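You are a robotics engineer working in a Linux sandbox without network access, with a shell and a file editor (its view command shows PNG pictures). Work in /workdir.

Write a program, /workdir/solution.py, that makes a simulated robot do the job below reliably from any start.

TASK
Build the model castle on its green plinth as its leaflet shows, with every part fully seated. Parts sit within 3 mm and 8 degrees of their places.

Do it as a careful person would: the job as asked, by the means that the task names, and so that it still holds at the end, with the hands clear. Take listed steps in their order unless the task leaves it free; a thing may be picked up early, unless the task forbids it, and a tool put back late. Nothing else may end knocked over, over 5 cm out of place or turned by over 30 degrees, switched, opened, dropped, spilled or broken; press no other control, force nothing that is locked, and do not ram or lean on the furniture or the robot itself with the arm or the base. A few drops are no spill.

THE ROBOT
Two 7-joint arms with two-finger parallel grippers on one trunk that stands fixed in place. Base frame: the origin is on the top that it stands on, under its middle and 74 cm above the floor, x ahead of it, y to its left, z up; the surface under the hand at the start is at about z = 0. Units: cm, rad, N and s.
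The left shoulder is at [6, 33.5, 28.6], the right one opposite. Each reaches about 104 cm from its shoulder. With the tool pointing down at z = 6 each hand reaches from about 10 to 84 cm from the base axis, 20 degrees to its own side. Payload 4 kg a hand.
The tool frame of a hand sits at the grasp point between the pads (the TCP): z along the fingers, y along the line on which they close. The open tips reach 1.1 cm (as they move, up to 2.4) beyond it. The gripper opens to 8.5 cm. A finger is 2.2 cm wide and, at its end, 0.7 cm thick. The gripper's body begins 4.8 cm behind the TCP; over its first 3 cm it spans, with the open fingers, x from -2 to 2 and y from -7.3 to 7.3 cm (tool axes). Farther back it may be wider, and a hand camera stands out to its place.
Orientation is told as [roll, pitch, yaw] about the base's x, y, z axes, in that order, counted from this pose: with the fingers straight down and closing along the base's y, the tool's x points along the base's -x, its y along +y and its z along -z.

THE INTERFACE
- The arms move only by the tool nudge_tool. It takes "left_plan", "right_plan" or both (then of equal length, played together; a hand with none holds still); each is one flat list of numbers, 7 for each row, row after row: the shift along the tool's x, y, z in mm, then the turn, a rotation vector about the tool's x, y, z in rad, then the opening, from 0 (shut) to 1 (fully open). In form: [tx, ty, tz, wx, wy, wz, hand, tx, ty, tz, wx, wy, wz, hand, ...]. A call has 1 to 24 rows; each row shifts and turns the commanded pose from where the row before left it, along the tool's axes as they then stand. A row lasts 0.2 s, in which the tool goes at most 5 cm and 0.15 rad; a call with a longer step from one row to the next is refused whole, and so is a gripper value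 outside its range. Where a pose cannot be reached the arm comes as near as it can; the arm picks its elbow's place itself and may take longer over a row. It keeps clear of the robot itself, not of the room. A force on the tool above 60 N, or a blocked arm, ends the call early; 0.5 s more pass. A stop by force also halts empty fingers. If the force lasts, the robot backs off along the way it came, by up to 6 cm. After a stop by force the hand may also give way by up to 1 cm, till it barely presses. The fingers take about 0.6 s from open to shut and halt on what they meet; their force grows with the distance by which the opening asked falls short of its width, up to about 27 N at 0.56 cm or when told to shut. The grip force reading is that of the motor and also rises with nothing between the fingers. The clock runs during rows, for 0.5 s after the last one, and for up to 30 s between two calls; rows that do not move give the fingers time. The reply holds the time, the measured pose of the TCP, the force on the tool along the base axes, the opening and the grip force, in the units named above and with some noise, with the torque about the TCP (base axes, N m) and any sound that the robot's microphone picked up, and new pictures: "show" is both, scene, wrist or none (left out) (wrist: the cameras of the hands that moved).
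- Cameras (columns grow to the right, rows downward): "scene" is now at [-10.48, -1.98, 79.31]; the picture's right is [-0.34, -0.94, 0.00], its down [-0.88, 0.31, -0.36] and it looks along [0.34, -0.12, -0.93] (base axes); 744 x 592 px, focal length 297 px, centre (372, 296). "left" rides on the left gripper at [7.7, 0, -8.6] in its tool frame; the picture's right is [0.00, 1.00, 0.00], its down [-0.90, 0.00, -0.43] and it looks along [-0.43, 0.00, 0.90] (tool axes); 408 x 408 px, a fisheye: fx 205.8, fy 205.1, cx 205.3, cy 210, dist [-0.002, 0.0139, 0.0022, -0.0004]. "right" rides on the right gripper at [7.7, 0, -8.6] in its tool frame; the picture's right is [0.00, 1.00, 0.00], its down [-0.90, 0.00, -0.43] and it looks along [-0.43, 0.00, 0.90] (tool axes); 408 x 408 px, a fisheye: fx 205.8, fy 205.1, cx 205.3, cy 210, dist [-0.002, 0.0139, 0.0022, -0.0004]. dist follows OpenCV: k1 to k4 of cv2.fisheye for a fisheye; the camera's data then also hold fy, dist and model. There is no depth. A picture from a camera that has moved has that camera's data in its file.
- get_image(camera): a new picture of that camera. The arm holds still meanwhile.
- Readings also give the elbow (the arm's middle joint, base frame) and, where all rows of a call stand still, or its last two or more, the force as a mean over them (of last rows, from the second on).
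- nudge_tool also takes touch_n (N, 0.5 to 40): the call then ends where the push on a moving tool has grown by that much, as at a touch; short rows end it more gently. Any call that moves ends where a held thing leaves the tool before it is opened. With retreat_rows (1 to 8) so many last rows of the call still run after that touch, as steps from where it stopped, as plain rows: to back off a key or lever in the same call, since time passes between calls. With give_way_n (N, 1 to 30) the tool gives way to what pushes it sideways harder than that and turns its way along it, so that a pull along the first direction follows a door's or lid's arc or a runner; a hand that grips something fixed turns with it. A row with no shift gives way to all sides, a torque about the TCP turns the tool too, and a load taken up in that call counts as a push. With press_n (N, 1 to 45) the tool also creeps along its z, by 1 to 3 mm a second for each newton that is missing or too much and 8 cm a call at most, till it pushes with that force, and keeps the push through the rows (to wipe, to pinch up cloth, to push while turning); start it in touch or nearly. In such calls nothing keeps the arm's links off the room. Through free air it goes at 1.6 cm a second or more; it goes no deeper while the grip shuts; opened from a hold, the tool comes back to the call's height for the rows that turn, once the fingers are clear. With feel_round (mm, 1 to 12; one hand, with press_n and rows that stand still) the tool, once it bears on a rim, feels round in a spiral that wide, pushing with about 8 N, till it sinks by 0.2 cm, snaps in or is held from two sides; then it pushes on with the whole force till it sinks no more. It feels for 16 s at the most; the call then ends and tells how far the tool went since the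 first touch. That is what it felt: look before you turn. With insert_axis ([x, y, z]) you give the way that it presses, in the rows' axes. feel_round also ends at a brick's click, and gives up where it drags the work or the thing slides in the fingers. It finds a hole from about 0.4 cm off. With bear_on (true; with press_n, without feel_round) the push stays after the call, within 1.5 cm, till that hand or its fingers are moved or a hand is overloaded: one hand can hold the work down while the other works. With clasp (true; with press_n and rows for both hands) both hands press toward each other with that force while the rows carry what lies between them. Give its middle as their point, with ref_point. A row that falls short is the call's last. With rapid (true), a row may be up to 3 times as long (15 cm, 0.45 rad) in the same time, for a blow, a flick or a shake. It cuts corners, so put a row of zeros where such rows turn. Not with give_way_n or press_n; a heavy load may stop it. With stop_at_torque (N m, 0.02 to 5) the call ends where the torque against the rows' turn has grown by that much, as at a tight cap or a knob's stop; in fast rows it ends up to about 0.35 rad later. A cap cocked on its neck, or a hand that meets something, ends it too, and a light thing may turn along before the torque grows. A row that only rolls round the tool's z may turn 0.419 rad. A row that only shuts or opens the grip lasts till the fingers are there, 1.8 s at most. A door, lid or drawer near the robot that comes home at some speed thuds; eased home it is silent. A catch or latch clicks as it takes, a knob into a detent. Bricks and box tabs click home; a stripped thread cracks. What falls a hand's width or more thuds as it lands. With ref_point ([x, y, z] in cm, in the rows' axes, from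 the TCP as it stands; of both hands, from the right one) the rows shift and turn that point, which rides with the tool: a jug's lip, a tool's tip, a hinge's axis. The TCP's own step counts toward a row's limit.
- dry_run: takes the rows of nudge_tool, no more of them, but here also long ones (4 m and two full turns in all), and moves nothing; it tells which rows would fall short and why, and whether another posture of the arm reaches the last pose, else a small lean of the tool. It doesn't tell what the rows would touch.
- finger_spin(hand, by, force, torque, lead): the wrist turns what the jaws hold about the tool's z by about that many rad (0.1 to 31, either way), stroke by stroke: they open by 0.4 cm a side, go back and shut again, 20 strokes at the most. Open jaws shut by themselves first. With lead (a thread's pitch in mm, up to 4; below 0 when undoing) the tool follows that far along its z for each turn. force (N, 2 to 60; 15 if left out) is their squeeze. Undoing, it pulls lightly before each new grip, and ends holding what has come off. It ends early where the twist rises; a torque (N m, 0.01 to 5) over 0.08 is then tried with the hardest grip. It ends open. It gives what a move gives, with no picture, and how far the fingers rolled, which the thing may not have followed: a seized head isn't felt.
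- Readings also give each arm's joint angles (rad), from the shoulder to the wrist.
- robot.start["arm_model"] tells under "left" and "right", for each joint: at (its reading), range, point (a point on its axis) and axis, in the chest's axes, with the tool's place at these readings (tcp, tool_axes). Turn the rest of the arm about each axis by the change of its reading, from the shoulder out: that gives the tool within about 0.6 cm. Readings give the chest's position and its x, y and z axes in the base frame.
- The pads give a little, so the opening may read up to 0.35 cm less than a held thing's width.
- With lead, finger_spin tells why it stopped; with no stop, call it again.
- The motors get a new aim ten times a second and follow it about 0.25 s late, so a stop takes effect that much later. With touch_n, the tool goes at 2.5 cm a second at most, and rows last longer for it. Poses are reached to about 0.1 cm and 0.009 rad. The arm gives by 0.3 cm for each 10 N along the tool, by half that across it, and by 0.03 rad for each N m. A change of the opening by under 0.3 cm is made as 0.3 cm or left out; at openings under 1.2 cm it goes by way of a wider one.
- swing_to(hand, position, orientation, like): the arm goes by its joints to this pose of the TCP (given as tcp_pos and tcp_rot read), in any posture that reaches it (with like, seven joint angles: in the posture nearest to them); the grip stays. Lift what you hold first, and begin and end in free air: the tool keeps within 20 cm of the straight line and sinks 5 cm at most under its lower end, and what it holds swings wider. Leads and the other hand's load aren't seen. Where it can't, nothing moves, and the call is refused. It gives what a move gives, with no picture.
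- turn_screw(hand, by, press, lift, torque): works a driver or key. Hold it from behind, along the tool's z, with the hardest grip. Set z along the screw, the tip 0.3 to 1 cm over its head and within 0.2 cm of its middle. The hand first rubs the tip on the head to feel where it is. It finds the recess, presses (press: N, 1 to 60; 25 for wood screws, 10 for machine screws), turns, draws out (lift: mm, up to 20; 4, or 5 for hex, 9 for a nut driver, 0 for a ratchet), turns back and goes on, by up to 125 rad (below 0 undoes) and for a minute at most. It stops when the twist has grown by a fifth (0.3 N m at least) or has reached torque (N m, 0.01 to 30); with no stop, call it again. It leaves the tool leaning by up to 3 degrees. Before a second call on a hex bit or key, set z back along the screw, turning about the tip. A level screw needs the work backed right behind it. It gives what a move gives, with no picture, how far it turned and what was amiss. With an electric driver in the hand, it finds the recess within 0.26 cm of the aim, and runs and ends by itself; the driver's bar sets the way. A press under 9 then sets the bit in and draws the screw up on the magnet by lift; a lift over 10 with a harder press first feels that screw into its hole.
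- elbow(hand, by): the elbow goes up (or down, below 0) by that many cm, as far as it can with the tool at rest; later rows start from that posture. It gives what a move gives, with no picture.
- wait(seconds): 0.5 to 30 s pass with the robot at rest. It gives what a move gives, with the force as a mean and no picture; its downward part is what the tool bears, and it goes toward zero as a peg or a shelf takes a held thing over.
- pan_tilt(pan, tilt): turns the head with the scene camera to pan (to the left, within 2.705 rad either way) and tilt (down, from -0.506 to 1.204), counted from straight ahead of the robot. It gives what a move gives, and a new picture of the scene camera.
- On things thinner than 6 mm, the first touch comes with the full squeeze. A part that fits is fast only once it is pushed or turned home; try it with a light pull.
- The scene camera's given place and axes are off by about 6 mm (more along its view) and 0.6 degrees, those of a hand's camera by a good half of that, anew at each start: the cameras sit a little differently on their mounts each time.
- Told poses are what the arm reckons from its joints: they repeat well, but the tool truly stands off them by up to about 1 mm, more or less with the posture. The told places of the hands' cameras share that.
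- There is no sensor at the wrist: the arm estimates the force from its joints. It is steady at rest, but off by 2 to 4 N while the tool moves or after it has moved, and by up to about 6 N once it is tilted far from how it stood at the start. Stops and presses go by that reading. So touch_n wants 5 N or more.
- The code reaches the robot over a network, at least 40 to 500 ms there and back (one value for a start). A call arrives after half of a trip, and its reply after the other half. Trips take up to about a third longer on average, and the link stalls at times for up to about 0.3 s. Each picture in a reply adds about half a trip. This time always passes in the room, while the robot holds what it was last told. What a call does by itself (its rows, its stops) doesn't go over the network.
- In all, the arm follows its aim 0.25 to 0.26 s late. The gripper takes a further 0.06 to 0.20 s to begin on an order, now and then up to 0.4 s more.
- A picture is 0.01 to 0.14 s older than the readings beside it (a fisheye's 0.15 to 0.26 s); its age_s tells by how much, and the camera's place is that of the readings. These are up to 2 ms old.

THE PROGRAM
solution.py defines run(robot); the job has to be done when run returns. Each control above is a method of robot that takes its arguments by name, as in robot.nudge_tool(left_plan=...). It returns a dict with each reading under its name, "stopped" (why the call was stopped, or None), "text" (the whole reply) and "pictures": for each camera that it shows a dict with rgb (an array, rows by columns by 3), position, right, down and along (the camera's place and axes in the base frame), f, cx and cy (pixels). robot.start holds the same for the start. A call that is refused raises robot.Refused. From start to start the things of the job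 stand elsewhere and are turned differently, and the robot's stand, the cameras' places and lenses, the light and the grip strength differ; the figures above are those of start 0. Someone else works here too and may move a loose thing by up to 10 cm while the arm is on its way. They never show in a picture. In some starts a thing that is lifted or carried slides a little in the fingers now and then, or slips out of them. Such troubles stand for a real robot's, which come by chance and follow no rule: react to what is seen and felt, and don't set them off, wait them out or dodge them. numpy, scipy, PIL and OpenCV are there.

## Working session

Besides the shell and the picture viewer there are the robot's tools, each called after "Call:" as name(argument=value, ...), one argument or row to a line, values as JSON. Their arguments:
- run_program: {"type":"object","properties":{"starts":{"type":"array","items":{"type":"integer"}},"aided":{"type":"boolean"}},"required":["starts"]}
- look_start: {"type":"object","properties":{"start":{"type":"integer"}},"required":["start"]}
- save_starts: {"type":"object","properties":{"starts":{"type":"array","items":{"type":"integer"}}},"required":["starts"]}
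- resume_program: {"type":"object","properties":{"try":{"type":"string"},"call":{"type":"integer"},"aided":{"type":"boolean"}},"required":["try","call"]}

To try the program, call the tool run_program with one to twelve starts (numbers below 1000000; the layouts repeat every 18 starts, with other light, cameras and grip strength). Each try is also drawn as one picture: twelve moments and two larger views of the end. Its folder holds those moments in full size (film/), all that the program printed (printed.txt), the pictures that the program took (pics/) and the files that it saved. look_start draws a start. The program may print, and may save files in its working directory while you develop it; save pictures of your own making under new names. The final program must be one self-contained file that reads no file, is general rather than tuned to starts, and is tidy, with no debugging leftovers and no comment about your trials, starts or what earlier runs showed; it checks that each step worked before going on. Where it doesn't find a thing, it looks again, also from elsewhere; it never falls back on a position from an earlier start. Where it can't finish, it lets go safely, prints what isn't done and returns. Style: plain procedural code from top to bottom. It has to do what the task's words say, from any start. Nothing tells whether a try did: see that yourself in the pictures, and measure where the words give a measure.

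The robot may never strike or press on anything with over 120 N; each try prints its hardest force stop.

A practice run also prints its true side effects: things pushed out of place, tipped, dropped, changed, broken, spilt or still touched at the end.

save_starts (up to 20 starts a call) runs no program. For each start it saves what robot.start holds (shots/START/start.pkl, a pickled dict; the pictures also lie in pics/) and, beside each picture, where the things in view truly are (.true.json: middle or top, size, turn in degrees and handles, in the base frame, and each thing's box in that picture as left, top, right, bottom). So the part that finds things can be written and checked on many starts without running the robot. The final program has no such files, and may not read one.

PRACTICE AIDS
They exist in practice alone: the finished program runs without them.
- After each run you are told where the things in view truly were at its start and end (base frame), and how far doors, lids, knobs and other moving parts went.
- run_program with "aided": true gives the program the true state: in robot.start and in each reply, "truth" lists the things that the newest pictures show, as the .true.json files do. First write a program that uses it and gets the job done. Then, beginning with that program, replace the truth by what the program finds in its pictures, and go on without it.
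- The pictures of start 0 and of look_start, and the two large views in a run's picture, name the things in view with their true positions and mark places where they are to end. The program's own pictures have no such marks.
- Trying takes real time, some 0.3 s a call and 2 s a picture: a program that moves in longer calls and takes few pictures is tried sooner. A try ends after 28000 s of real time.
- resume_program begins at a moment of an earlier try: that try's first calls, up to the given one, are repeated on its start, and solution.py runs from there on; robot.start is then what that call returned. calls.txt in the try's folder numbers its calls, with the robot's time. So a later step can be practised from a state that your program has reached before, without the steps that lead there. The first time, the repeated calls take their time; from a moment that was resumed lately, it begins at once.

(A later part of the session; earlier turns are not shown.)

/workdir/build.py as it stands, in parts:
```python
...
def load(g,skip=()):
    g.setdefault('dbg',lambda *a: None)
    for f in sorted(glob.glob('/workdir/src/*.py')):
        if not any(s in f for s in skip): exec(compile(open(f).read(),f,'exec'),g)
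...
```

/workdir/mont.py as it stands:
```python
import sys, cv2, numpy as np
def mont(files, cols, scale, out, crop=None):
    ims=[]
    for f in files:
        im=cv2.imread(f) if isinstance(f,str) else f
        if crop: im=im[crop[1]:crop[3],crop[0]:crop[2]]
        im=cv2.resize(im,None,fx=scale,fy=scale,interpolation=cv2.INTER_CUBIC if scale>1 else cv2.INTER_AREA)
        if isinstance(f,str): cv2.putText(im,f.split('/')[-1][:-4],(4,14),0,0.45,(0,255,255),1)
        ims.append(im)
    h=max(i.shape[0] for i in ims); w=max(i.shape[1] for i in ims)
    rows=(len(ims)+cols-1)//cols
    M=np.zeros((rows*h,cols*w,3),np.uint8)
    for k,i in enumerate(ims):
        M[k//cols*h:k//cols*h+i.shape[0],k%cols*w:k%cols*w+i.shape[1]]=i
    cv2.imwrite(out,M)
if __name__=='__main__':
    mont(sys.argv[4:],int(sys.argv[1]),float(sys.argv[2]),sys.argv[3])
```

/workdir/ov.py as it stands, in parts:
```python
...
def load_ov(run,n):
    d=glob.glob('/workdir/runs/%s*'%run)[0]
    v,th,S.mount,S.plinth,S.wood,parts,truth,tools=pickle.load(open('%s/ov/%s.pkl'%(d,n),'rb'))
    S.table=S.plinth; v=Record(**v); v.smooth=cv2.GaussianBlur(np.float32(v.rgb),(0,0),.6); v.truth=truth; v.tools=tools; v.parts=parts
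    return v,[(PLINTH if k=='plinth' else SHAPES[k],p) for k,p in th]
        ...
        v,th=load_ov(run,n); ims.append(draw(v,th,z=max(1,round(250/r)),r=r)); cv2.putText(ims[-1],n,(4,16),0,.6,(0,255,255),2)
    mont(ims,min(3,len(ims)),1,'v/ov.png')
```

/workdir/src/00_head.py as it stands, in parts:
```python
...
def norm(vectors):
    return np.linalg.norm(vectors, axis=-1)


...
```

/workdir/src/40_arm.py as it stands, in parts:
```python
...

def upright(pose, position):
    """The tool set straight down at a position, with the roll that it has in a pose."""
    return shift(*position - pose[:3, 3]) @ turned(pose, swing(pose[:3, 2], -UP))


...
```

```bash
cd /workdir && cat src/10_shapes.py src/30_finding.py
```

```text
# ---------------------------------------------------------------- shapes
# A shape is made of solids that are added or cut away in turn. Its origin is the middle of its
# underside. A solid is a square or round column, given by its levels: (z, length, width).

VOXEL = 0.1


def column(*levels, at=(0, 0), round=False, cut=False, pose=np.eye(4)):
    return Record(levels=np.array(levels, float), pose=shift(*at) @ pose, round=round, cut=cut)


def block(length, width, bottom, top, **options):
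    return column((bottom, length, width), (top, length, width), **options)


def drum(*levels, **options):
    return column(*[(z, diameter, diameter) for z, diameter in levels], round=True, **options)


def merlons(places, length, width, bottom, rows=(0,), height=0.6):
    return [block(length, width, bottom, bottom + height, at=(x, y)) for x in places for y in rows]


def inside(solids, points):
    result = np.zeros(points.shape[:-1], bool)
    for solid in solids:
        x, y, z = np.moveaxis(apply(inv(solid.pose), points), -1, 0)
        heights, lengths, widths = solid.levels.T
        u, v = 2 * x / np.interp(z, heights, lengths), 2 * y / np.interp(z, heights, widths)
        within = np.hypot(u, v) if solid.round else np.maximum(abs(u), abs(v))
        result[(within < 1) & (z > heights[0]) & (z < heights[-1])] = not solid.cut
    return result


def sharp_edges(solids, step):
    """Points along the real edges of a shape, with each edge's direction and its way out."""
    ends = []
    for solid in solids:
        if solid.round:
            angles = np.linspace(0, 2 * np.pi, max(8, int(np.pi * solid.levels[:, 1].max() / step)) + 1)
            outline = np.c_[np.cos(angles), np.sin(angles)] / (1 + np.cos(angles[1] / 2)) * 2
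        else:
            outline = np.array([(1, 1), (-1, 1), (-1, -1), (1, -1), (1, 1)])
        rings = [apply(solid.pose, np.c_[outline * size / 2, np.full(len(outline), z)]) for z, *size in solid.levels]
        ends += [pair for ring in rings for pair in zip(ring, ring[1:])]
        if not solid.round:
            ends += [pair for low, high in zip(rings, rings[1:]) for pair in zip(low[1:], high[1:])]
    points, along = [], []
    for a, b in ends:
        if norm(b - a) > 0.12:
            count = max(1, round(norm(b - a) / step))
            points += [a + (b - a) * (k + 0.5) / count for k in range(count)]
            along += [unit(b - a)] * count
    points, along = np.array(points), np.array(along)
    across = unit(np.cross(along, [0.31, 0.52, 0.8]))
    angles = np.linspace(0, 2 * np.pi, 24, endpoint=False)[:, None, None]
    probes = np.cos(angles) * across + np.sin(angles) * np.cross(along, across)
    filled = inside(solids, points + 0.08 * probes)
    share, out = filled.mean(0), -unit((probes * filled[..., None]).sum(0))
    real = (share > 0.05) & (share < 0.95) & (abs(share - 0.5) > 0.07)
    real[[pair[1] for pair in cKDTree(points).query_pairs(0.03)]] = False
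    return points[real], along[real], out[real]


def round_sides(solids, step):
    """Heights on the round solids that stand on the shape's axis, with radius and its slope."""
    sides = []
    for solid in solids:
        if solid.round and not solid.cut and np.allclose(solid.pose, np.eye(4)):
            for (z0, d0, _), (z1, d1, _) in zip(solid.levels, solid.levels[1:]):
                count = round((z1 - z0) / step)
                sides += [(z0 + (z1 - z0) * s, (d0 + (d1 - d0) * s) / 2, (d1 - d0) / (z1 - z0) / 2)
                          for s in (np.arange(count) + 0.5) / max(count, 1)]
    return np.array(sides).reshape(-1, 3)


def make_shape(solids, step=0.3, colour=None, **facts):
    corners = np.vstack([apply(s.pose, [(length / 2 * x, width / 2 * y, z) for x in (-1, 1) for y in (-1, 1)])
                         for s in solids if not s.cut for z, length, width in s.levels])
    bounds = np.c_[corners.min(0), corners.max(0)]
    cells = np.stack(np.meshgrid(*[np.arange(a - VOXEL / 2, b + VOXEL, VOXEL) for a, b in bounds], indexing="ij"), -1)
    voxels = inside(solids, cells.astype(np.float32))
    surface = cells[voxels & ~ndimage.binary_erosion(voxels)]
    skin = surface[np.unique(np.round(surface / 0.4), axis=0, return_index=True)[1]]
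    edges = sharp_edges(solids, step)
    return Record(solids=solids, bounds=bounds, middle=bounds.mean(1), voxels=voxels, edges=edges,
                  sides=round_sides(solids, step), skin=np.vstack([skin, edges[0]]), colour=colour, **facts)


def wall(length, count):
    merlon = length / (2 * count - 1)
    return [block(length - 0.3, 1.2, 0, 0.6), block(length, 1.2, 0.6, 4.0),
            *merlons(np.linspace(merlon - length, length - merlon, count) / 2, merlon, 1.2, 4.0)]


def boss(bottom, **options):
    return drum((bottom, 3.1), (bottom + 0.65, 3.1), (bottom + 0.8, 2.8), **options)


ROUND = 24  # the turns that stand for a round part's symmetry
BOARD_MIDDLE, BOARD_SIZE, BOARD_TOP = np.array([0.0, 3.0]), np.array([76.0, 31.0]), 0.9
TABLE_SIZE = np.array([122.0, 84.0])
SHELF_FRONT, SHELF_UNDERSIDE = 20.5, 65.5  # a wall shelf hangs over the table behind the plinth
PLINTH_TOP, POCKET_DEPTH = 2.2, 0.6

PLINTH = make_shape([
    block(23, 15, -1.3, 0),
    block(16.88, 1.28, -0.6, 0, at=(0, 5.1), cut=True), block(4.08, 4.08, -0.6, 0, at=(0, 1.2), cut=True),
    block(11.08, 1.68, -0.6, 0, at=(0, -3.6), cut=True),
    *[block(1.28, 4.88, -0.6, 0, at=(x, 1.6), cut=True) for x in (-8, 8)],
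    *[boss(0, at=(x, -3.6)) for x in (-8, 8)]], step=0.4)

LEAFLET = make_shape([block(42, 0.1, 0, 30.2)], step=1.0)
LEAFLET_LEAN, LEAFLET_FOOT = 0.523, 0.42

# The ways in which a part can rest, as turns from upright.
UPRIGHT, ON_FACE, ON_END, ON_HEAD = np.eye(4), turn(x=np.pi / 2), turn(y=np.pi / 2), turn(x=np.pi)
X, Y, Z = range(3)

# turns: how many times a part looks the same in a full turn; pinches: axes and widths to hold it by.
SHAPES = {
    "short wall": make_shape(
        wall(5.1, 4), colour="grey", turns=2,
        rests=(UPRIGHT, ON_FACE, ON_END, ON_HEAD), pinches=((Y, 1.2), (X, 5.1), (Z, 4.6))),
    "long wall": make_shape(
        wall(17.1, 10), colour="grey", turns=2, rests=(UPRIGHT, ON_FACE, ON_HEAD), pinches=((Y, 1.2), (Z, 4.6))),
    "keep": make_shape(
        [block(4, 4, 0, 7.4), column((7.4, 3, 3), (8.05, 3, 3), (8.2, 2.7, 2.7)),
         *[block(0.4, 0.1, 4.65, 6.15, cut=True, pose=turn(z=k * np.pi / 2) @ shift(y=1.95)) for k in range(4)]],
        colour="grey", turns=4, rests=(UPRIGHT, ON_FACE, ON_HEAD), pinches=((Y, 4.0),)),
    "gate": make_shape(
        [block(11, 1.6, 0, 6), *merlons((-5.17, -3.9, 3.9, 5.17), 0.66, 1.6, 6),
         block(3.3, 1.6, 0, 2.55, cut=True), block(4.3, 0.5, 0, 6, cut=True),
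         drum((-0.8, 3.3), (0.8, 3.3), cut=True, pose=shift(z=2.55) @ turn(x=np.pi / 2))],
        colour="grey", turns=2, rests=(UPRIGHT, ON_FACE), pinches=((Y, 1.6), (Z, 6.6))),
    "portcullis": make_shape(
        [block(4.2, 0.4, 0, 7.3), *[block(0.35, 0.4, 0, 0.5, at=(x, 0), cut=True) for x in np.arange(-2.5, 3) * 0.65]],
        colour="black", turns=2, rests=(UPRIGHT, ON_FACE), pinches=((Y, 0.4), (X, 4.2))),
    "gatehouse top": make_shape(
        [block(6.2, 2.6, 0, 2.5), *merlons(np.linspace(-2.77, 2.77, 5), 0.66, 0.5, 2.5, rows=(-1.05, 1.05)),
         block(6.2, 1.7, 0, 0.8, cut=True), block(4.3, 0.5, 0.8, 2.2, cut=True)],
        colour="white", turns=2, rests=(UPRIGHT, ON_FACE, ON_END, ON_HEAD), pinches=((X, 6.2), (Y, 2.6), (Z, 3.1))),
    "tower foot": make_shape(
        [drum((0, 4.4), (3.6, 4.4)), boss(3.6), drum((0, 3.16), (3, 3.16), cut=True)],
        colour="grey", turns=ROUND, rests=(UPRIGHT, ON_FACE, ON_HEAD), pinches=((Y, 4.4),)),
    "turret": make_shape(
        [drum((0, 4.4), (2.8, 4.4), (3.2, 5), (3.6, 5)), boss(3.6), drum((0, 3.16), (3, 3.16), cut=True)],
        colour="white", turns=ROUND, rests=(UPRIGHT, ON_FACE, ON_HEAD), pinches=((Y, 5.0), (Y, 4.4))),
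    "roof": make_shape(
        [drum((0, 4.8), (1, 4.8), (4.2, 0.1)), drum((0, 3.16), (0.9, 3.16), cut=True)],
        colour="blue", turns=ROUND, rests=(UPRIGHT, turn(x=2.2)), pinches=((Y, 4.8),)),
    "battlement": make_shape(
        [block(4.6, 4.6, 0, 1.3), *merlons((-1.97, -0.66, 0.66, 1.97), 0.66, 0.66, 1.3, rows=(-1.97, 1.97)),
         *merlons((-1.97, 1.97), 0.66, 0.66, 1.3, rows=(-0.66, 0.66)), drum((1.3, 1.2), (2.7, 1.2)),
         drum((1.2, 0.6), (2.7, 0.6), cut=True), block(3.1, 3.1, 0, 0.8, cut=True)],
        colour="white", turns=4, rests=(UPRIGHT, ON_FACE, turn(x=2.75)), pinches=((Y, 4.6),)),
    "flag": make_shape(
        [drum((0, 0.5), (5.3, 0.5)),
         column((0.2, 1.4, 0.1), (2.15, 0.05, 0.1), pose=shift(z=4.3) @ turn(y=np.pi / 2))],
        step=0.2, colour="red", turns=1, rests=(UPRIGHT, ON_FACE, inv(ON_FACE)), pinches=((Y, 0.5), (X, 0.5))),
}

# Parts that can't stand alone begin in holders.
HOLDERS = {"portcullis": make_shape([block(3.2, 1.6, 0, 1.3)]), "flag": make_shape([block(2.2, 2.2, 0, 1.5)])}

# The leaflet's steps in their order: the part, the earlier step that it goes on (None for the plinth),
# where its underside sits on that, and how far it slides into or over it.
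STEPS = [
    ("short wall", None, shift(-8, 1.6, -0.6) @ turn(z=np.pi / 2), 0.6),
    ("short wall", None, shift(8, 1.6, -0.6) @ turn(z=np.pi / 2), 0.6),
    ("long wall", None, shift(0, 5.1, -0.6), 0.6),
    ("keep", None, shift(0, 1.2, -0.6), 0.6),
    ("gate", None, shift(0, -3.6, -0.6), 0.6),
    ("portcullis", 4, shift(), 6.0),
    ("gatehouse top", 4, shift(z=5.2), 2.1),
    ("tower foot", None, shift(-8, -3.6, 0), 0.8),
    ("tower foot", None, shift(8, -3.6, 0), 0.8),
    ("turret", 7, shift(z=3.6), 0.8),
    ("turret", 8, shift(z=3.6), 0.8),
    ("roof", 9, shift(z=3.6), 0.8),
    ("roof", 10, shift(z=3.6), 0.8),
    ("battlement", 3, shift(z=7.4), 0.8),
    ("flag", 13, shift(z=1.2), 1.5),
]


# ---------------------------------------------------------------- finding the parts

CELL = 0.3
GOOD_RATING, FAIR_RATING, LEAST_RATING = 0.58, 0.47, 0.38
LEVELS = np.arange(0, 10.6, 0.45)
# Colours against that of the wooden board (warmth, greenness, lightness): their means and spreads.
COLOURS = {
    "grey": ((-0.46, -0.07, -0.05), (0.10, 0.022, 0.25)),
    "white": ((-0.35, -0.05, 0.25), (0.10, 0.02, 0.25)),
    "black": ((-0.23, -0.06, -0.95), (0.15, 0.03, 0.25)),
    "blue": ((-0.95, -0.11, -0.35), (0.25, 0.05, 0.4)),
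    "red": ((0.25, -0.2, -0.3), (0.25, 0.05, 0.4)),
    "wood": ((0.02, 0.0, -0.15), (0.12, 0.025, 0.4)),
    "mat": ((-0.35, 0.03, -0.55), (0.12, 0.025, 0.4)),
    "green": ((-0.6, 0.4, -0.4), (0.25, 0.15, 0.4)),
}
PART_COLOURS = list(COLOURS)[:5]
# How much a part of each colour may look like each of them, in glare or shade.
LOOKS = np.array([(1, 0.6, 0.7, 0, 0), (0.6, 1, 0.5, 0, 0), (0.3, 0, 1, 0, 0), (0, 0, 0, 1, 0), (0, 0, 0, 0, 1.5)])


def tints(rgb):
    red, green, blue = np.moveaxis(np.log(np.asarray(rgb, np.float32) + 6), -1, 0)
    return np.stack([red - blue, green - (red + blue) / 2, (red + green + blue) / 3], -1)


def measure_wood(views):
    """Takes the board's colour in each camera as the reference for all colours."""
    spots = (np.random.default_rng(0).random((600, 2)) - 0.5) * BOARD_SIZE + BOARD_MIDDLE
    spots = spots[(abs(spots) > PLINTH.bounds[:2, 1] + 2).any(1)]
    spots = apply(S.plinth, np.c_[spots, np.full(len(spots), BOARD_TOP - PLINTH_TOP)])
    for camera in {view.camera for view in views}:
        seen = [sample(v.smooth, project(v, spots))[unblocked(v, spots)] for v in views if v.camera == camera]
        S.wood[camera] = np.median(tints(np.vstack(seen)), 0)


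def likeness(view, rgb):
    """How much each colour sample is like each of the parts' colours, from 0 to 1."""
    means, spreads = np.array(list(COLOURS.values()), np.float32).transpose(1, 0, 2)
    off = (tints(rgb)[..., None, :] - S.wood[view.camera] - means) / spreads
    odds = (1 + (off ** 2).sum(-1) / 6) ** -4
    return odds[..., :len(PART_COLOURS)] / (odds.sum(-1, keepdims=True) + 0.003)


def top_view(view, corner, size):
    """A view drawn on the table's plane: where it has edges (as doubled directions) and part colours."""
    xs, ys = (corner[k] + CELL * np.arange(size[k]) for k in (0, 1))
    spots = np.stack(np.meshgrid(xs, ys, 0.0), -1)[:, :, 0]
    image = sample(view.smooth, project(view, spots))
    dx, dy = (cv2.Sobel(image, -1, *d, scale=1 / 8) / (norm(image)[..., None] + 90) for d in ((1, 0), (0, 1)))
    edges = np.stack([(dy * dy - dx * dx).sum(-1), -2 * (dx * dy).sum(-1)], -1)
    edges /= norm(edges)[..., None] + 0.02 ** 2
    clear = cv2.resize(np.float32(unblocked(view, spots[1::3, 1::3].reshape(-1, 3)).reshape(spots[1::3, 1::3].shape[:2])),
                       tuple(size)) > 0.99
    weight = np.float32(clear * (25 / np.maximum(norm(spots - camera_pose(view)[:3, 3]), 20)) ** 2)[..., None]
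    return np.dstack([edges, likeness(view, image), np.ones_like(weight)]) * weight


def evidence(views, corner, size):
    """The mean of the top views at each of the heights: levels x rows x columns x channels."""
    total = np.zeros((len(LEVELS), size[1], size[0], 3 + len(PART_COLOURS)), np.float32)
    for view in views:
        eye = camera_pose(view)[:3, 3]
        plan = top_view(view, corner - 20 * CELL, size + 40)
        for level, z in zip(total, LEVELS):
            scale = eye[2] / max(eye[2] - z, 1)
            warp = np.c_[np.eye(2) * scale, (corner - eye[:2]) * (scale - 1) / CELL + 20]
            level += cv2.warpAffine(plan, warp, tuple(size), flags=cv2.INTER_LINEAR | cv2.WARP_INVERSE_MAP)
    return total[..., :-1] / (total[..., -1:] + 0.2)


def resting(shape, rest, yaw):
    """The pose of a shape that rests at height 0 with its middle over the origin."""
    pose = turn(z=yaw) @ rest @ shift(*-shape.middle)
    return shift(z=-apply(pose, shape.skin)[:, 2].min()) @ pose


def faces_up(shape, pose):
    """Points just under the faces of a shape that are seen from above, one for each cell of the table."""
    points = (np.argwhere(shape.voxels) - 0.5) * VOXEL + shape.bounds[:, 0]
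    points = points[np.argsort(-apply(pose, points)[:, 2])]
    points = points[np.unique(np.round(apply(pose, points)[:, :2] / CELL) @ (1, 1000), return_index=True)[1]]
    deeper = points - 0.7 * pose[2, :3]
    return np.where(inside(shape.solids, deeper)[:, None], deeper, points)


def templates(shape):
    """For each way to rest and each yaw: the pose, and where the evidence should show the shape."""
    for rest in shape.rests:
        pose = resting(shape, rest, 0)
        eyes = apply(inv(pose), [(11, 11, 30), (-11, 11, 30), (11, -11, 30), (-11, -11, 30)])
        points, along, _ = (np.vstack(a) for a in zip(*[outline(shape, eye) for eye in eyes]))
        level = abs(along @ pose[2, :3]) < 0.5
        points, along = points[level], along[level]
        tops = shape.skin if shape.colour == "red" else faces_up(shape, pose)  # the flag shows next to nothing from above
        pick = np.random.default_rng(0)
        some, few = pick.permutation(len(points))[:70], pick.permutation(len(tops))[:25]
        around = apply(pose, pick.choice(tops, 2000)) + pick.normal(size=(2000, 3)) * (1, 1, 0)
        gap = cKDTree(apply(pose, shape.skin)[:, :2]).query(around[:, :2])[0]
        around = around[(gap > 0.5) & (gap < 1.2)][:30]
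        span = 2 * np.pi / (shape.turns if abs(rest[2, 2]) > 0.99 else 1)
        count = 1 if span < 0.3 else int(span * norm(apply(pose, shape.skin)[:, :2]).max() / 0.5) + 1
        for yaw in np.arange(count) * span / count:
            turned_pose = turn(z=yaw) @ pose
            way = along[some] @ turned_pose[:3, :3].T
            yield Record(pose=turned_pose, rest=rest, edges=apply(turned_pose, points[some]),
                         angles=np.arctan2(way[:, 1], way[:, 0]), tops=apply(turned_pose, tops[few]), around=apply(turn(z=yaw), around),
                         length=len(points) / 4 * 0.3, area=len(tops) * CELL ** 2)


def open_ground(spots):
    """Which spots on the table are free of the robot and the leaflet."""
    u, v, _ = apply(inv(S.leaflet), spots * (1, 1, 0)).T
    near_robot = cKDTree(S.robot_points[S.robot_points[:, 2] < 4, :2]).query(spots[:, :2])[0] < 1
    return ~near_robot & ((abs(u) > LEAFLET.bounds[0, 1]) | (v < 0))


def footings(spots):
    """How a part may stand at the spots: flat, or leaning off an edge of the board.

    Gives the lean and the spots that it may hold for, at the height of the part's underside.
    """
    yield np.eye(4), spots + UP * ground(spots)[:, None]
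    local = apply(inv(S.plinth), spots)[:, :2] - BOARD_MIDDLE
    for out in np.array([(1, 0), (-1, 0), (0, 1), (0, -1)]):
        beyond = local @ out - abs(out @ BOARD_SIZE) / 2
        astride = (beyond > -0.3) & (beyond < 2.7) & (abs(local) < BOARD_SIZE / 2 + 2.7).all(1)
        yield turn(*0.28 * np.cross(UP, S.plinth[:3, :2] @ out)), spots[astride] + UP * 0.6


def evidence_table(views, corner, size):
    """A function that looks up the evidence in a stretch of the table, and the spots there that show colour.

    Channels 0 to 11 are edges by direction; the parts' colours follow.
    """
    volume = evidence(views, corner, np.int32(np.array(size) / CELL))
    mixes = [(np.cos(a), np.sin(a), *0 * LOOKS[0]) for a in np.arange(12) * np.pi / 6] + [(0, 0, *row) for row in LOOKS]
    table = np.array([np.pad(np.int8(np.rint(volume @ np.float32(mix) * 80)), ((8, 8), (40, 40), (40, 40))) for mix in mixes])
    strides = np.array(table.strides[::-1]) // table.itemsize
    pitch, origin = np.array([CELL, CELL, LEVELS[1]]), np.array([*corner - 40 * CELL, -8 * LEVELS[1]])

    def lookup(points, channel, spots):
        steps = np.int32(np.round(points / pitch)) @ strides[:3] + channel * strides[3]
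        cells = np.int32(np.round((spots - origin) / pitch)) @ strides[:3]
        return table.ravel().take(steps[:, None] + cells, mode="clip").sum(0, np.int16) / (80 * len(steps))

    rows, columns = np.nonzero(ndimage.maximum_filter(volume[:17, ..., 2:].sum(-1).max(0), 5) > 0.4)
    spots = np.c_[corner + np.c_[columns, rows] * CELL, np.zeros(len(rows))]
    return lookup, spots[open_ground(spots)]


def candidates(name, lookup, spots, count):
    """Rough poses for a part: where the evidence fits its templates best."""
    shape, peaks = SHAPES[name], []
    colour = 12 + PART_COLOURS.index(shape.colour)
    for lean, places in footings(spots):
        for template in shape.templates:
            tops = lookup(apply(lean, template.tops), colour, places)
            likely = tops > min(0.3, 0.7 * tops.max(initial=0))
            where = places[likely]
            contrast = tops[likely] - lookup(apply(lean, template.around), colour, where)
            edges = lookup(apply(lean, template.edges), np.int32(np.round(template.angles / np.pi * 12)) % 12, where)
            scores = edges * template.length ** 0.25 + 1.2 * contrast * template.area ** 0.1
            peaks += [(scores[k], where[k], lean, template) for k in np.argsort(-scores)[:25]]
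    kept = []
    for score, spot, lean, template in sorted(peaks, key=lambda peak: -peak[0]):
        near = [c for c in kept if norm(c.spot - spot) < 3.5]
        pose = shift(*spot) @ lean @ template.pose
        if len(near) < 4 and not any(c.pose[:3, 2] @ pose[:3, 2] > (0.97 if pose[2, 2] > 0.9 else 0.4) for c in near):
            kept.append(Record(name=name, shape=shape, spot=spot, pose=pose))
            if len(kept) == count:
                break
    return kept


def nearest_views(views, point, count):
    """The views that show a point best."""
    clear = [v for v in views if unblocked(v, point + np.array([2 * UP, -2 * UP])).all()]
    return sorted(clear, key=lambda view: norm(camera_pose(view)[:3, 3] - point))[:count]


def centre(part):
    return apply(part.pose, part.shape.middle)


def over_ground(points):
    """How high a thing's points are over the ground; a step that it barely overlaps stands beside it."""
    return points[:, 2] - np.minimum(ground(points), ground(points, inset=0.4).max())


def hovering(shape, pose):
    """How far a shape is above the table or the board; below 0 in it."""
    return over_ground(apply(pose, shape.skin)).min()


def settled(shape, pose):
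    """The pose near this one in which a shape rests on the table, the board or both."""
    for _ in range(2):
        points = apply(pose, shape.skin)
        pivot, gaps = np.array([*apply(pose, shape.middle)[:2], points[:, 2].max()]), over_ground(points)
        x, y = (points - pivot)[gaps < gaps.min() + 1.2, :2].T
        lift, *lean = linprog([1, 0, 0], -np.c_[np.ones(len(x)), y, -x], gaps[gaps < gaps.min() + 1.2],
                              bounds=[(None, None), (-0.25, 0.25), (-0.25, 0.25)]).x
        pose = shift(*pivot + lift * UP) @ turn(*lean) @ shift(*-pivot) @ pose
    return pose


def distance(shape, pose, other):
    """How far apart two poses of a shape are, at the most."""
    points = shape.skin[::10]
    return norm(apply(pose, points) - apply(other, points)).max()


def oddness(shape, pose, others):
    """How much speaks against a pose: resting neither on the ground nor on another thing, or not being upright."""
    gap = hovering(shape, pose)
    if gap < 0 and ground(apply(pose, shape.middle)) == PLINTH_TOP:
        gap = min(gap + POCKET_DEPTH, 0)
    if gap > 0.25 and others:
        points = np.vstack([apply(at, other.skin) for other, at in others])
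        gap = min(gap, cKDTree(points).query(apply(pose, shape.skin), distance_upper_bound=gap)[0].min())
    return 0.3 * max(abs(gap) - 0.25, 0) + 0.03 * (pose[2, 2] < 0.7)


def best_fit(part, starts, views, others=()):
    """Fits a part from several poses, as they are and as they would settle, and keeps the best."""
    shape = part.shape
    at_rest = [settled(shape, start) for start in starts]
    starts = at_rest + [a for a, b in zip(starts, at_rest) if norm(a[:3, 2] - b[:3, 2]) > 0.08 or abs(a - b)[2, 3] > 0.45]
    fits = [fit_pose(shape, start, views, (0.4, 0.4, 0.15, 0.06, 0.06, 0.2), (5, 4, 3, 2), others) for start in starts]
    best = max(fits, key=lambda fit: fit.support + 0.3 * coloured(shape, fit.pose, views, others) - oddness(shape, fit.pose, others))
    part.pose, part.support = best.pose, best.support


def coloured(shape, pose, views, others=()):
    """The share of a shape's picture in the views that has its colour."""
    points = apply(pose, shape.middle + (shape.skin[::5] - shape.middle) * 0.9)
    shares = [likeness(view, sample(view.smooth, project(view, points)))[unblocked(view, points, others)] for view in views]
    return (np.vstack([np.zeros((1, len(LOOKS))), *shares]) @ LOOKS[PART_COLOURS.index(shape.colour)]).mean()


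def by_pennant(part, pose, views):
    """A flag's pose, turned on its pole to where the views show most red; the pennant is too thin for edges."""
    if part.name != "flag":
        return pose
    pennant = part.shape.skin[part.shape.skin[:, 0] > 0.9] * (1, 0, 1)
    poses = [pose @ turn(z=angle) for angle in np.arange(-0.4, 0.41, 0.01)]
    points = np.array([apply(pose, pennant) for pose in poses])
    red = sum(likeness(view, sample(view.smooth, project(view, points)))[..., PART_COLOURS.index("red")] for view in views)
    return poses[ndimage.gaussian_filter1d(red.mean(1), 2).argmax()]


def by_lattice(pose, views):
    """A portcullis's pose, turned over if the views show its bars at the end where its plain band should be."""
    x, z = np.meshgrid(np.arange(-15, 15) * 0.13, np.arange(0.1, 1.2, 0.15))

    def bars(pose):
        rows = [sample(view.smooth, project(view, apply(pose, np.dstack([x, 0 * x, z])))).sum(-1) for view in views]
        return abs((np.array(rows) * np.exp(2j * np.pi * x / 0.65)).sum(-1)).sum()

    return max(pose, pose @ shift(z=7.3) @ turn(y=np.pi), key=bars)


def by_merlons(pose, views, others):
    """The long wall's pose, moved along by whole merlons to where the views best show its ends."""
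    def merit(pose):
        fit = fit_pose(SHAPES["long wall"], pose, views, [0.01] * 3 + [0.001] * 3, (2,), others)
        return fit.support + 0.3 * coloured(SHAPES["long wall"], pose, views, others)

    return max((pose @ shift(x=1.8 * k) for k in range(-3, 4)), key=merit)


def rate(part, views, others=()):
    """Rates a fitted part by its edges, its colour and its footing."""
    part.rating = part.support + 0.3 * coloured(part.shape, part.pose, views, others) - oddness(part.shape, part.pose, others)


def examine(part, views):
    views = nearest_views(views, centre(part), 7)
    best_fit(part, [part.pose], views)
    rate(part, views)
    return part


def covers(part, points, margin):
    """Which points lie over or under a part, or within a margin of that."""
    return cKDTree(apply(part.pose, part.shape.skin)[:, :2]).query(points[:, :2])[0] < margin


def choose(pool, wanted):
    """The best rated candidates that don't overlap, as many of each name as are wanted at most."""
    rows = [[c.name == name for c in pool] for name in wanted]
    limits = list(wanted.values())
    for k, a in enumerate(pool):
        for b in pool[:k]:
            if norm(centre(a) - centre(b)) < 15 and max(covers(p, apply(q.pose, q.shape.skin[::7]), 0.25).mean()
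                                                        for p, q in ((a, b), (b, a))) > 0.25:
                rows.append([c is a or c is b for c in pool])
                limits.append(1)
    gains = [(c.rating - 0.3) * len(c.shape.skin) ** 0.2 for c in pool]
    best = milp(-np.array(gains), constraints=LinearConstraint(np.array(rows, float), ub=limits),
                integrality=1, bounds=(0, 1)).x
    return [c for c, chosen in zip(pool, best) if chosen > 0.5]


def polish(part, views, others=()):
    """Tries the part turned over, tipped over, shifted and turned, and keeps what the views support best."""
    views, middle = nearest_views(views, centre(part), 7), centre(part)
    about = shift(*part.shape.middle)
    starts = [part.pose @ about @ flip @ inv(about) for flip in (UPRIGHT, ON_HEAD, turn(y=np.pi))]
    if part.name == "flag":
        starts = [start @ turn(z=k * np.pi / 4) for start in starts[:2] for k in range(8)]
        starts.append(part.pose @ shift(z=8.6) @ ON_HEAD)  # the same pennant with the pole on its other side
    best_fit(part, starts, views, others)
    if part.name == "long wall":
        best_fit(part, [by_merlons(part.pose, views, others)], views, others)
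    if part.support < 0.36:
        starts = [shift(*middle[:2], ground(middle)) @ resting(part.shape, rest, k * np.pi / 6)
                  for rest in part.shape.rests for k in range(12)]
        rough = [fit_pose(part.shape, start, views, (1, 1, 0.1, 0.02, 0.02, 0.3), (16, 12, 8), others).pose for start in starts]
        best_fit(part, [part.pose] + rough, views, others)
    if part.support < 0.42:
        nudges = np.vstack([np.zeros(3), np.random.default_rng(0).normal(size=(8, 3)) * (0.3, 0.3, 0.1)])
        best_fit(part, [shift(*middle + (x, y, 0)) @ turn(z=yaw) @ shift(*-middle) @ part.pose for x, y, yaw in nudges],
                 views, others)
    if views and part.name == "portcullis" and part.pose[2, 2] < 0.9:
        pose = by_lattice(part.pose, views)
        best_fit(part, [pose @ shift(z=z) for z in (0, 0.7, -0.7)], views, others)
    if views:
        part.pose = by_pennant(part, part.pose, views)
    rate(part, views, others)


def find_parts(wanted, views, corner, size, known=()):
    """The parts in a stretch of the table, apart from the known ones; wanted tells how many of each name."""
    lookup, spots = evidence_table(views, corner, size)
    for part in known:
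        spots = spots[~covers(part, spots, 0.8)]
    pool, chosen = [], []
    for _ in range(2):
        for name, count in wanted.items():
            free = spots
            for part in chosen:
                if part.rating > GOOD_RATING:
                    free = free[~covers(part, free, 1.0)]
            if sum(part.name == name and part.rating > GOOD_RATING for part in chosen) < count:
                pool += [examine(c, views) for c in candidates(name, lookup, free, 4 + 3 * count)]
        pool = [c for c in pool if c.rating > 0.3]
        chosen = choose(pool, wanted) if pool else []
    for part in chosen:
        polish(part, views)
    return chosen
```

```bash
cd /workdir && cat > t30.py <<'E'
from ov import *
import json,glob
from PIL import Image
run=sys.argv[1]; c=np.array([float(a) for a in sys.argv[2:5]]); lo,hi=int(sys.argv[5]),int(sys.argv[6])
d=glob.glob('/workdir/runs/%s*'%run)[0]
out=[]
for f in sorted(glob.glob(d+'/pics/*.json'),key=lambda f:int(f.split('/')[-1].split('_')[0])):
    n=int(f.split('/')[-1].split('_')[0])
    if not lo<=n<=hi or 'true' in f or 'scene' in f: continue
    j=json.load(open(f)); 
    if not out: print(j.keys())
    p=np.array(j['position']); R=np.array([j['right'],j['down'],j['along']])
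    q=R@(c-p); r=np.hypot(*q[:2]); th=np.arctan2(r,q[2]); u=np.array([j['cx'],j['cy']])+j['f']*th*q[:2]/r
    if th>0.7 or norm(q)>32: continue
    im=cv2.imread(f.replace('.json','.png')); z=4; rr=60; o=np.round(u-rr)
    im=cv2.warpAffine(im,np.array([[z,0,-o[0]*z],[0,z,-o[1]*z]],float),(2*rr*z,2*rr*z),flags=cv2.INTER_CUBIC)
    im=np.uint8(255*(im/255)**.7); cv2.putText(im,'%d %s'%(n,np.round(p-c)),(4,16),0,.6,(0,255,255),2); out.append(im)
print(len(out)); out=out[:: max(1,len(out)//6)][:6]
mont(out,3,1,'v/ov.png')
E
python3 t30.py 032_start237 33 -13 3.7 600 790
```

```text
dict_keys(['position', 'right', 'down', 'along', 'f', 'cx', 'cy', 'fy', 'dist', 'model', 'age_s'])
36
```

View /workdir/v/ov.png

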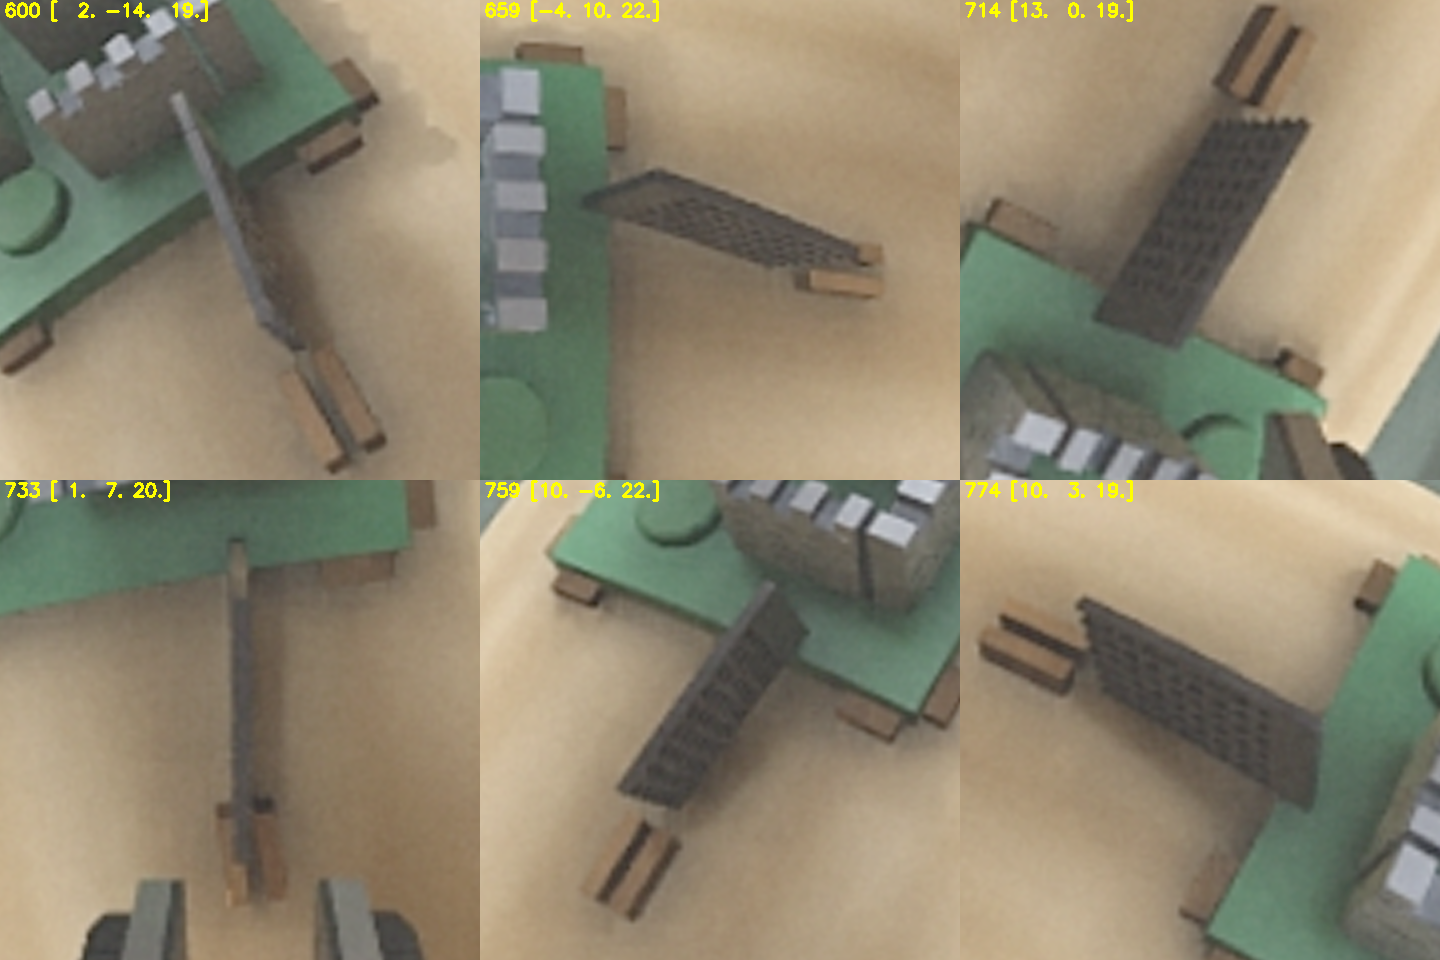

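```bash
cd /workdir && cat src/90_main.py src/50_looking.py; sed -n 245,285p src/70_handling.py
```

```text
# ---------------------------------------------------------------- the job

def begin(robot):
    """Takes over the robot and what it tells of itself."""
    S.robot, S.reading = robot, robot.start
    S.arm_model = {hand: {key: np.array(value) for key, value in robot.start["arm_model"][hand].items()}
                   for hand in HANDS}
    S.chest, S.robot_points = np.array(robot.start["chest position"]), robot_points()
    S.command = {hand: tool(hand) for hand in HANDS}
    S.camera_place = {hand: apply(inv(tool(hand)), robot.start["pictures"][hand]["position"]) for hand in HANDS}
    S.grip, S.held = dict.fromkeys(HANDS, 1.0), dict.fromkeys(HANDS)
    S.mount = {camera: np.eye(4) for camera in (*HANDS, "scene")}
    S.wood, S.parts, S.holders, S.built, S.dead_ends = {}, [], [], {}, []
    S.disturbed = False  # whether something has happened that may have upset the castle


def survey():
    """Finds the plinth and the leaflet, calibrates the cameras and gives views of the whole table."""
    for pans in ((0.3, -0.3), (0.0, 0.7, -0.7), (0.15, -0.15)):
        views = overview(pans)
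        S.table = S.plinth = find_plinth(views)
        if S.plinth is not None:
            break
        for hand in HANDS:
            move(hand, shift(-4, SIDE[hand] * 4) @ S.command[hand])
    else:
        raise Trouble("the plinth was not found")
    S.leaflet = find_leaflet(views)
    close = []
    park_both()
    for hand in HANDS:
        park(OTHER[hand])
        close += view_plinth(hand)
    views = view_table()
    park("left")
    views += overview((0.3, -0.3))
    S.plinth = find_plinth(close)
    calibrate(close + views)
    S.table = S.plinth
    measure_wood(close + views)
    S.leaflet = find_leaflet(views)
    return close + views


def take_stock(views):
    """Finds all the parts of the kit."""
    S.parts = [Record(name=name, shape=SHAPES[name], pose=None, last_seen=None, searches=0, misses=0) for name, *_ in STEPS]
    S.holders = [Record(shape=HOLDERS[p.name], pose=None, part=p) for p in S.parts if p.name in HOLDERS]
    found = find_parts(Counter(p.name for p in S.parts), views, S.table[:2, 3] - (32, 56), (66, 112))
    adopt(S.parts, found, views)
    dbg('stock', [round(f.rating, 2) for f in found])


def fetch(step):
    """Takes up a part for a step; one that can't be gripped where it lies is drawn away from there."""
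    plans = [(p, plan_pick(p, step)) for p in loose_parts() if p.name == STEPS[step][0] and p.pose is not None]
    if not plans:
        raise Trouble(f"no {STEPS[step][0]} was found")
    part, pick = min(plans, key=lambda plan: plan[1].cost if plan[1] else np.inf)
    hand = pick.hand if pick else hand_near(centre(part))
    inspect(hand, part)
    if part.pose is None or to_look_for(step):
        return
    pick = plan_pick(part, step, hand)
    if pick is None or part.misses >= 2 and pick.margin < 0.2:
        return drag(part, step)
    dbg('pick', pick.hand, pick.action, pick.width, pick.cost, pick.margin, slant(pick.pose), slant(part.pose @ pick.spin @ pick.pose))
    return take(part, pick)


def bring_on(hand, step):
    """Does the best thing that can be done with the part in a hand; one that keeps failing is gripped anew."""
    part = S.held[hand]
    regrip = part.failures >= (5 if part.name in HOLDERS else 2)
    for action, test in ways_on(part, step)[1]:
        how = None if action == "place" and regrip else test(hand, part.grip)
        if how is not None:
            dbg('action', action)
            if action == "place":
                return insert(hand, part, step, how)
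            return set_down(hand, part, how) if action == "set down" else hand_over(hand, part, *how)
    dbg('action', 'aside')
    return lay_aside(hand)


def steps_left():
    return [step for step in range(len(STEPS)) if step not in S.built]


def to_look_for(step):
    """A lost part that is worth a search now, or None; one that a step needs is worth more searches."""
    needed = not any(p.name == STEPS[step][0] and p.pose is not None for p in loose_parts())
    return next((p for p in loose_parts() if p.pose is None and p.searches < (5 if needed and p.name == STEPS[step][0] else 2)), None)


def work_on(step):
    """Does the next thing that a step of the leaflet needs."""
    hand, lost = next((hand for hand in HANDS if S.held[hand]), None), to_look_for(step)
    if S.disturbed:
        check_castle(OTHER[hand or "left"], S.built)
    elif hand and S.held[hand].name != STEPS[step][0]:
        lay_aside(hand)
    elif hand:
        bring_on(hand, step)
    elif lost:
        find_lost(lost, step)
    else:
        fetch(step)
    if not steps_left():
        check_castle(hand, S.built)


def build():
    """Carries out the leaflet's steps in their order, trying again where something goes wrong."""
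    tries, told = Counter(), set()
    while steps_left() and tries[steps_left()[0]] < 30:
        step = steps_left()[0]
        if not tries[step]:
            dbg('STEP', step, STEPS[step][0])
            S.dead_ends = []
        tries[step] += 1
        try:
            work_on(step)
        except Trouble as trouble:
            if (step, str(trouble)) not in told:
                told.add((step, str(trouble)))
                print(f"{STEPS[step][0]}: {trouble}")
            with suppress(Trouble):
                recover()


def clear_away():
    """Puts down what a hand still holds and takes the hands away from the castle."""
    for hand in HANDS * 2:
        with suppress(Trouble):
            recover()
            if S.held[hand]:
                lay_aside(hand)
            park(hand)


def run(robot):
    for shape in SHAPES.values():
        shape.templates, shape.grips = list(templates(shape)), grips(shape)
    begin(robot)
    try:
        take_stock(survey())
    except Trouble as trouble:
        print(f"Nothing is built: {trouble}")
        return
    build()
    clear_away()
    print("Not done: " + ", ".join(STEPS[step][0] for step in steps_left()) if steps_left() else "The castle is built.")


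# ---------------------------------------------------------------- looking

CLEAR_VIEW = 0.23  # from the tool's z to the middle of what a hand's camera sees beside the fingers
FIXED_BOXES = np.array([[(2, 10), (29, 37), (0, 33)], [(2, 10), (-37, -29), (0, 33)],
                        [(-12, 8.5), (-2.6, 2.6), (5, 10.5)], [(-4, 4), (-4, 4), (0, 5)]])


def arm_blockers(hand, own_camera):
    """An arm as boxes that block a camera's view."""
    boxes = hand_boxes(opening(hand))
    points = arm_pose(hand, joints_of(hand))[1]
    ends = [points[1], points[3], points[5], apply(tool(hand), [0, 0, -19])]
    links = [(np.array([[(-4.5, 4.5), (-4.5, 4.5), (-4, norm(b - a) + 4)]]), shift(*a) @ turn(*swing(UP, unit(b - a))))
             for a, b in zip(ends, ends[1:])]
    return [(boxes[:9], tool(hand)), links[0]] if own_camera else [(boxes, tool(hand)), *links]


def photograph(camera):
    """A new view, which knows what of the robot stood in its way."""
    view = make_view(S.robot.get_image(camera=camera)["pictures"][camera], camera)
    view.blockers = [(FIXED_BOXES, np.eye(4))] + [b for hand in HANDS for b in arm_blockers(hand, hand == camera)]
    return view


def overview(pans):
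    """Views of the head camera."""
    views = []
    for pan in pans:
        order("pan_tilt", pan=pan, tilt=1.2)
        views.append(photograph("scene"))
    return views


def look_from(hand, eye, target, rolls=np.arange(12) * np.pi / 6):
    """Takes a hand's camera to eye, turned to target; gives its view, or None if it can't get there."""
    raise_elbow(hand)
    aim = turn(*swing(-UP, unit(target - eye)))
    goals = [aim @ pointing_down((0, 0, 0), roll) @ turn(y=CLEAR_VIEW) for roll in rolls]
    goals = [shift(*eye - apply(goal, S.camera_place[hand])) @ goal for goal in goals]
    points, boxes = obstacles(hand), hand_boxes(opening(hand))
    tree = cKDTree(points)
    for goal in sorted(goals, key=lambda goal: norm(rotvec(inv(S.command[hand]) @ goal))):
        if min(box_gap(boxes, goal, points), ground_gap(boxes, goal)) > 2.9 and reach(hand, goal, tree):
            start, path = S.command[hand], find_route(hand, goal)
            if path and play(hand, path):
                view = photograph(hand)
                view.way_back = [start, *path][-2::-1]
                return view
    return None


def find_plinth(views):
    """The plinth's rough pose: where its outline best fits the green in the views; None if nowhere."""
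    spots = np.stack(np.meshgrid(np.arange(0, 70, 0.4), np.arange(-55, 55, 0.4), PLINTH_TOP, indexing="ij"), -1)
    flat = spots.reshape(-1, 3)
    seen = np.array([unblocked(view, flat) for view in views])
    green = np.array([tints(sample(view.smooth, project(view, flat)))[:, 1] > 0.25 for view in views])
    votes = (((green - 0.5) * seen).sum(0) / (seen.sum(0) + 0.1)).reshape(spots.shape[:2])
    around = np.stack(np.meshgrid(*[np.arange(-42, 43) * 0.4] * 2, 0, indexing="ij"), -1)[:, :, 0]
    best = Record(score=0.3, pose=None)
    for yaw in np.arange(-0.6, 0.61, 0.03) - np.pi / 2:
        beyond = (abs(apply(turn(z=-yaw), around)[..., :2]) - PLINTH.bounds[:2, 1]).max(-1)
        pattern = np.where(beyond < 0, 1.0, np.where(beyond < 2, -1.0, 0.0))
        scores = cv2.filter2D(votes, -1, pattern).ravel() * 2 / abs(pattern).sum()
        if scores.max() > best.score:
            best = Record(score=scores.max(), pose=shift(*flat[scores.argmax()]) @ turn(z=yaw))
    return best.pose


def find_leaflet(views):
    """The leaflet's pose; it leans on its stand somewhere behind the board."""
    spread, from_head = (2, 2, 0.003, 0.0003, 0.0003, 0.05), [view for view in views if view.camera == "scene"]
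    leaning = S.plinth @ shift(z=LEAFLET_FOOT - PLINTH_TOP) @ turn(x=-LEAFLET_LEAN)
    starts = [shift(*S.plinth[:3, :2] @ (u, v)) @ leaning for u in np.arange(-9, 10, 3) for v in (20, 23, 26)]
    rough = max((fit_pose(LEAFLET, start, from_head, spread, (10, 10, 6, 4)) for start in starts), key=lambda fit: fit.support)
    fits = [fit_pose(LEAFLET, shift(x) @ rough.pose, views, spread, (8, 5, 4, 3, 2)) for x in (-1.5, -0.7, 0, 0.7)]
    return max(fits, key=lambda fit: fit.support).pose


def on_table(u, v, z):
    """A point given to the right of the table's middle, behind it and over it."""
    return apply(S.table, (u, v, z - PLINTH_TOP))


def view_plinth(hand):
    """Views of the plinth from three sides."""
    views = [look_from(hand, on_table(7 * np.sin(roll), -6 * np.cos(roll), 23), S.plinth[:3, 3], (roll,))
             for roll in SIDE[hand] * np.array([0.3, 1.7, 3.1])]
    return [view for view in views if view]


def view_table(offset=0.0, height=26.0):
    """Views from a grid over the table, each from the hand that can get there."""
    across, back = np.arange(-49, 50, 14) + offset, np.arange(-24, 25, 12) + offset / 2
    spots = [on_table(u, v, 0) for k, u in enumerate(across) for v in back[::1 if k % 2 else -1]]
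    views = []
    for hand, reach_over, slant in (("left", 0, 0), ("right", 30, 0), ("right", 0, 1), ("left", 30, 0), ("left", 0, 1)):
        park(OTHER[hand])
        for spot in [p for p in spots if SIDE[hand] * p[1] > -reach_over]:
            away = spot - (6, SIDE[hand] * 33, 0)
            if slant and norm(away) > 25:
                continue
            eye = spot + UP * height + slant * 14 * unit(away + (8, 0, 0))
            view = look_from(hand, eye, spot)
            if view:
                views.append(view)
                spots = [p for p in spots if p is not spot]
    return views
            if view:
                return view
    return None


def feel_toward(hand, goal, step=0.2):
    """Moves slowly till the tool meets something; tells how far it stayed short of the goal."""
    play(hand, line(S.command[hand], goal, step=step), touch_n=6)
    return norm(tool(hand)[:3, 3] - goal[:3, 3])


def close_on(hand, part, grip, to_ground=False):
    """Goes from the stand-off to a grip on a part, or on till the tips all but touch the ground, and shuts the fingers."""
    start, goal = S.command[hand], part.pose @ grip.pose
    move(hand, goal @ shift(z=-STAND_OFF * 0.8))
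    short = feel_toward(hand, goal, step=0.45)
    if short < 0.35:
        if to_ground:
            feel_toward(hand, goal @ shift(z=0.6), step=0.1)
            dbg('ground', (inv(goal) @ tool(hand))[:3, 3], S.reading[hand + '_force'], bool(S.reading['stopped']))
            move(hand, S.command[hand] @ shift(z=tip_reach(opening(hand)) - tip_reach(grip.width) - 0.04))
        set_fingers(hand, 0)
    dbg('closed', short, bool(S.reading['stopped']), opening(hand), grip.width, S.reading[hand + '_force'])
    if short >= 0.35 or abs(opening(hand) - grip.width + 0.05) > min(0.4, grip.width * 0.3):
        set_fingers(hand, max(grip.width + LET_GO, opening(hand) + 0.4))
        move(hand, start, step=1.5)
        raise Trouble(f"the {hand} hand did not get hold of the {part.name}")
    off = inv(tool(hand)) @ goal
    part.in_hand = part.as_taken = shift(x=off[0, 3], z=off[2, 3]) @ turn(y=rotvec(off)[1]) @ inv(grip.pose)
    S.held[hand], part.grip, part.views, part.failures, part.by_its_edge = part, grip, [], 0, to_ground


def take(part, pick):
    """Picks a part up."""
    part.pose = part.pose @ pick.spin
    hand, goal = pick.hand, part.pose @ pick.pose
    park(OTHER[hand])
    set_fingers(hand, pick.width + pick.play)
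    travel(hand, goal @ shift(z=-STAND_OFF), [goal, shift(z=STAND_OFF) @ goal], margin=min(pick.margin, 1.0))
    view, others = photograph(hand), things_near(centre(part), part)
    now = fit_pose(part.shape, part.pose, [view], (0.15, 0.15, 0.01, 0.005, 0.005, 0.03), (6, 4, 3, 2), others)
```

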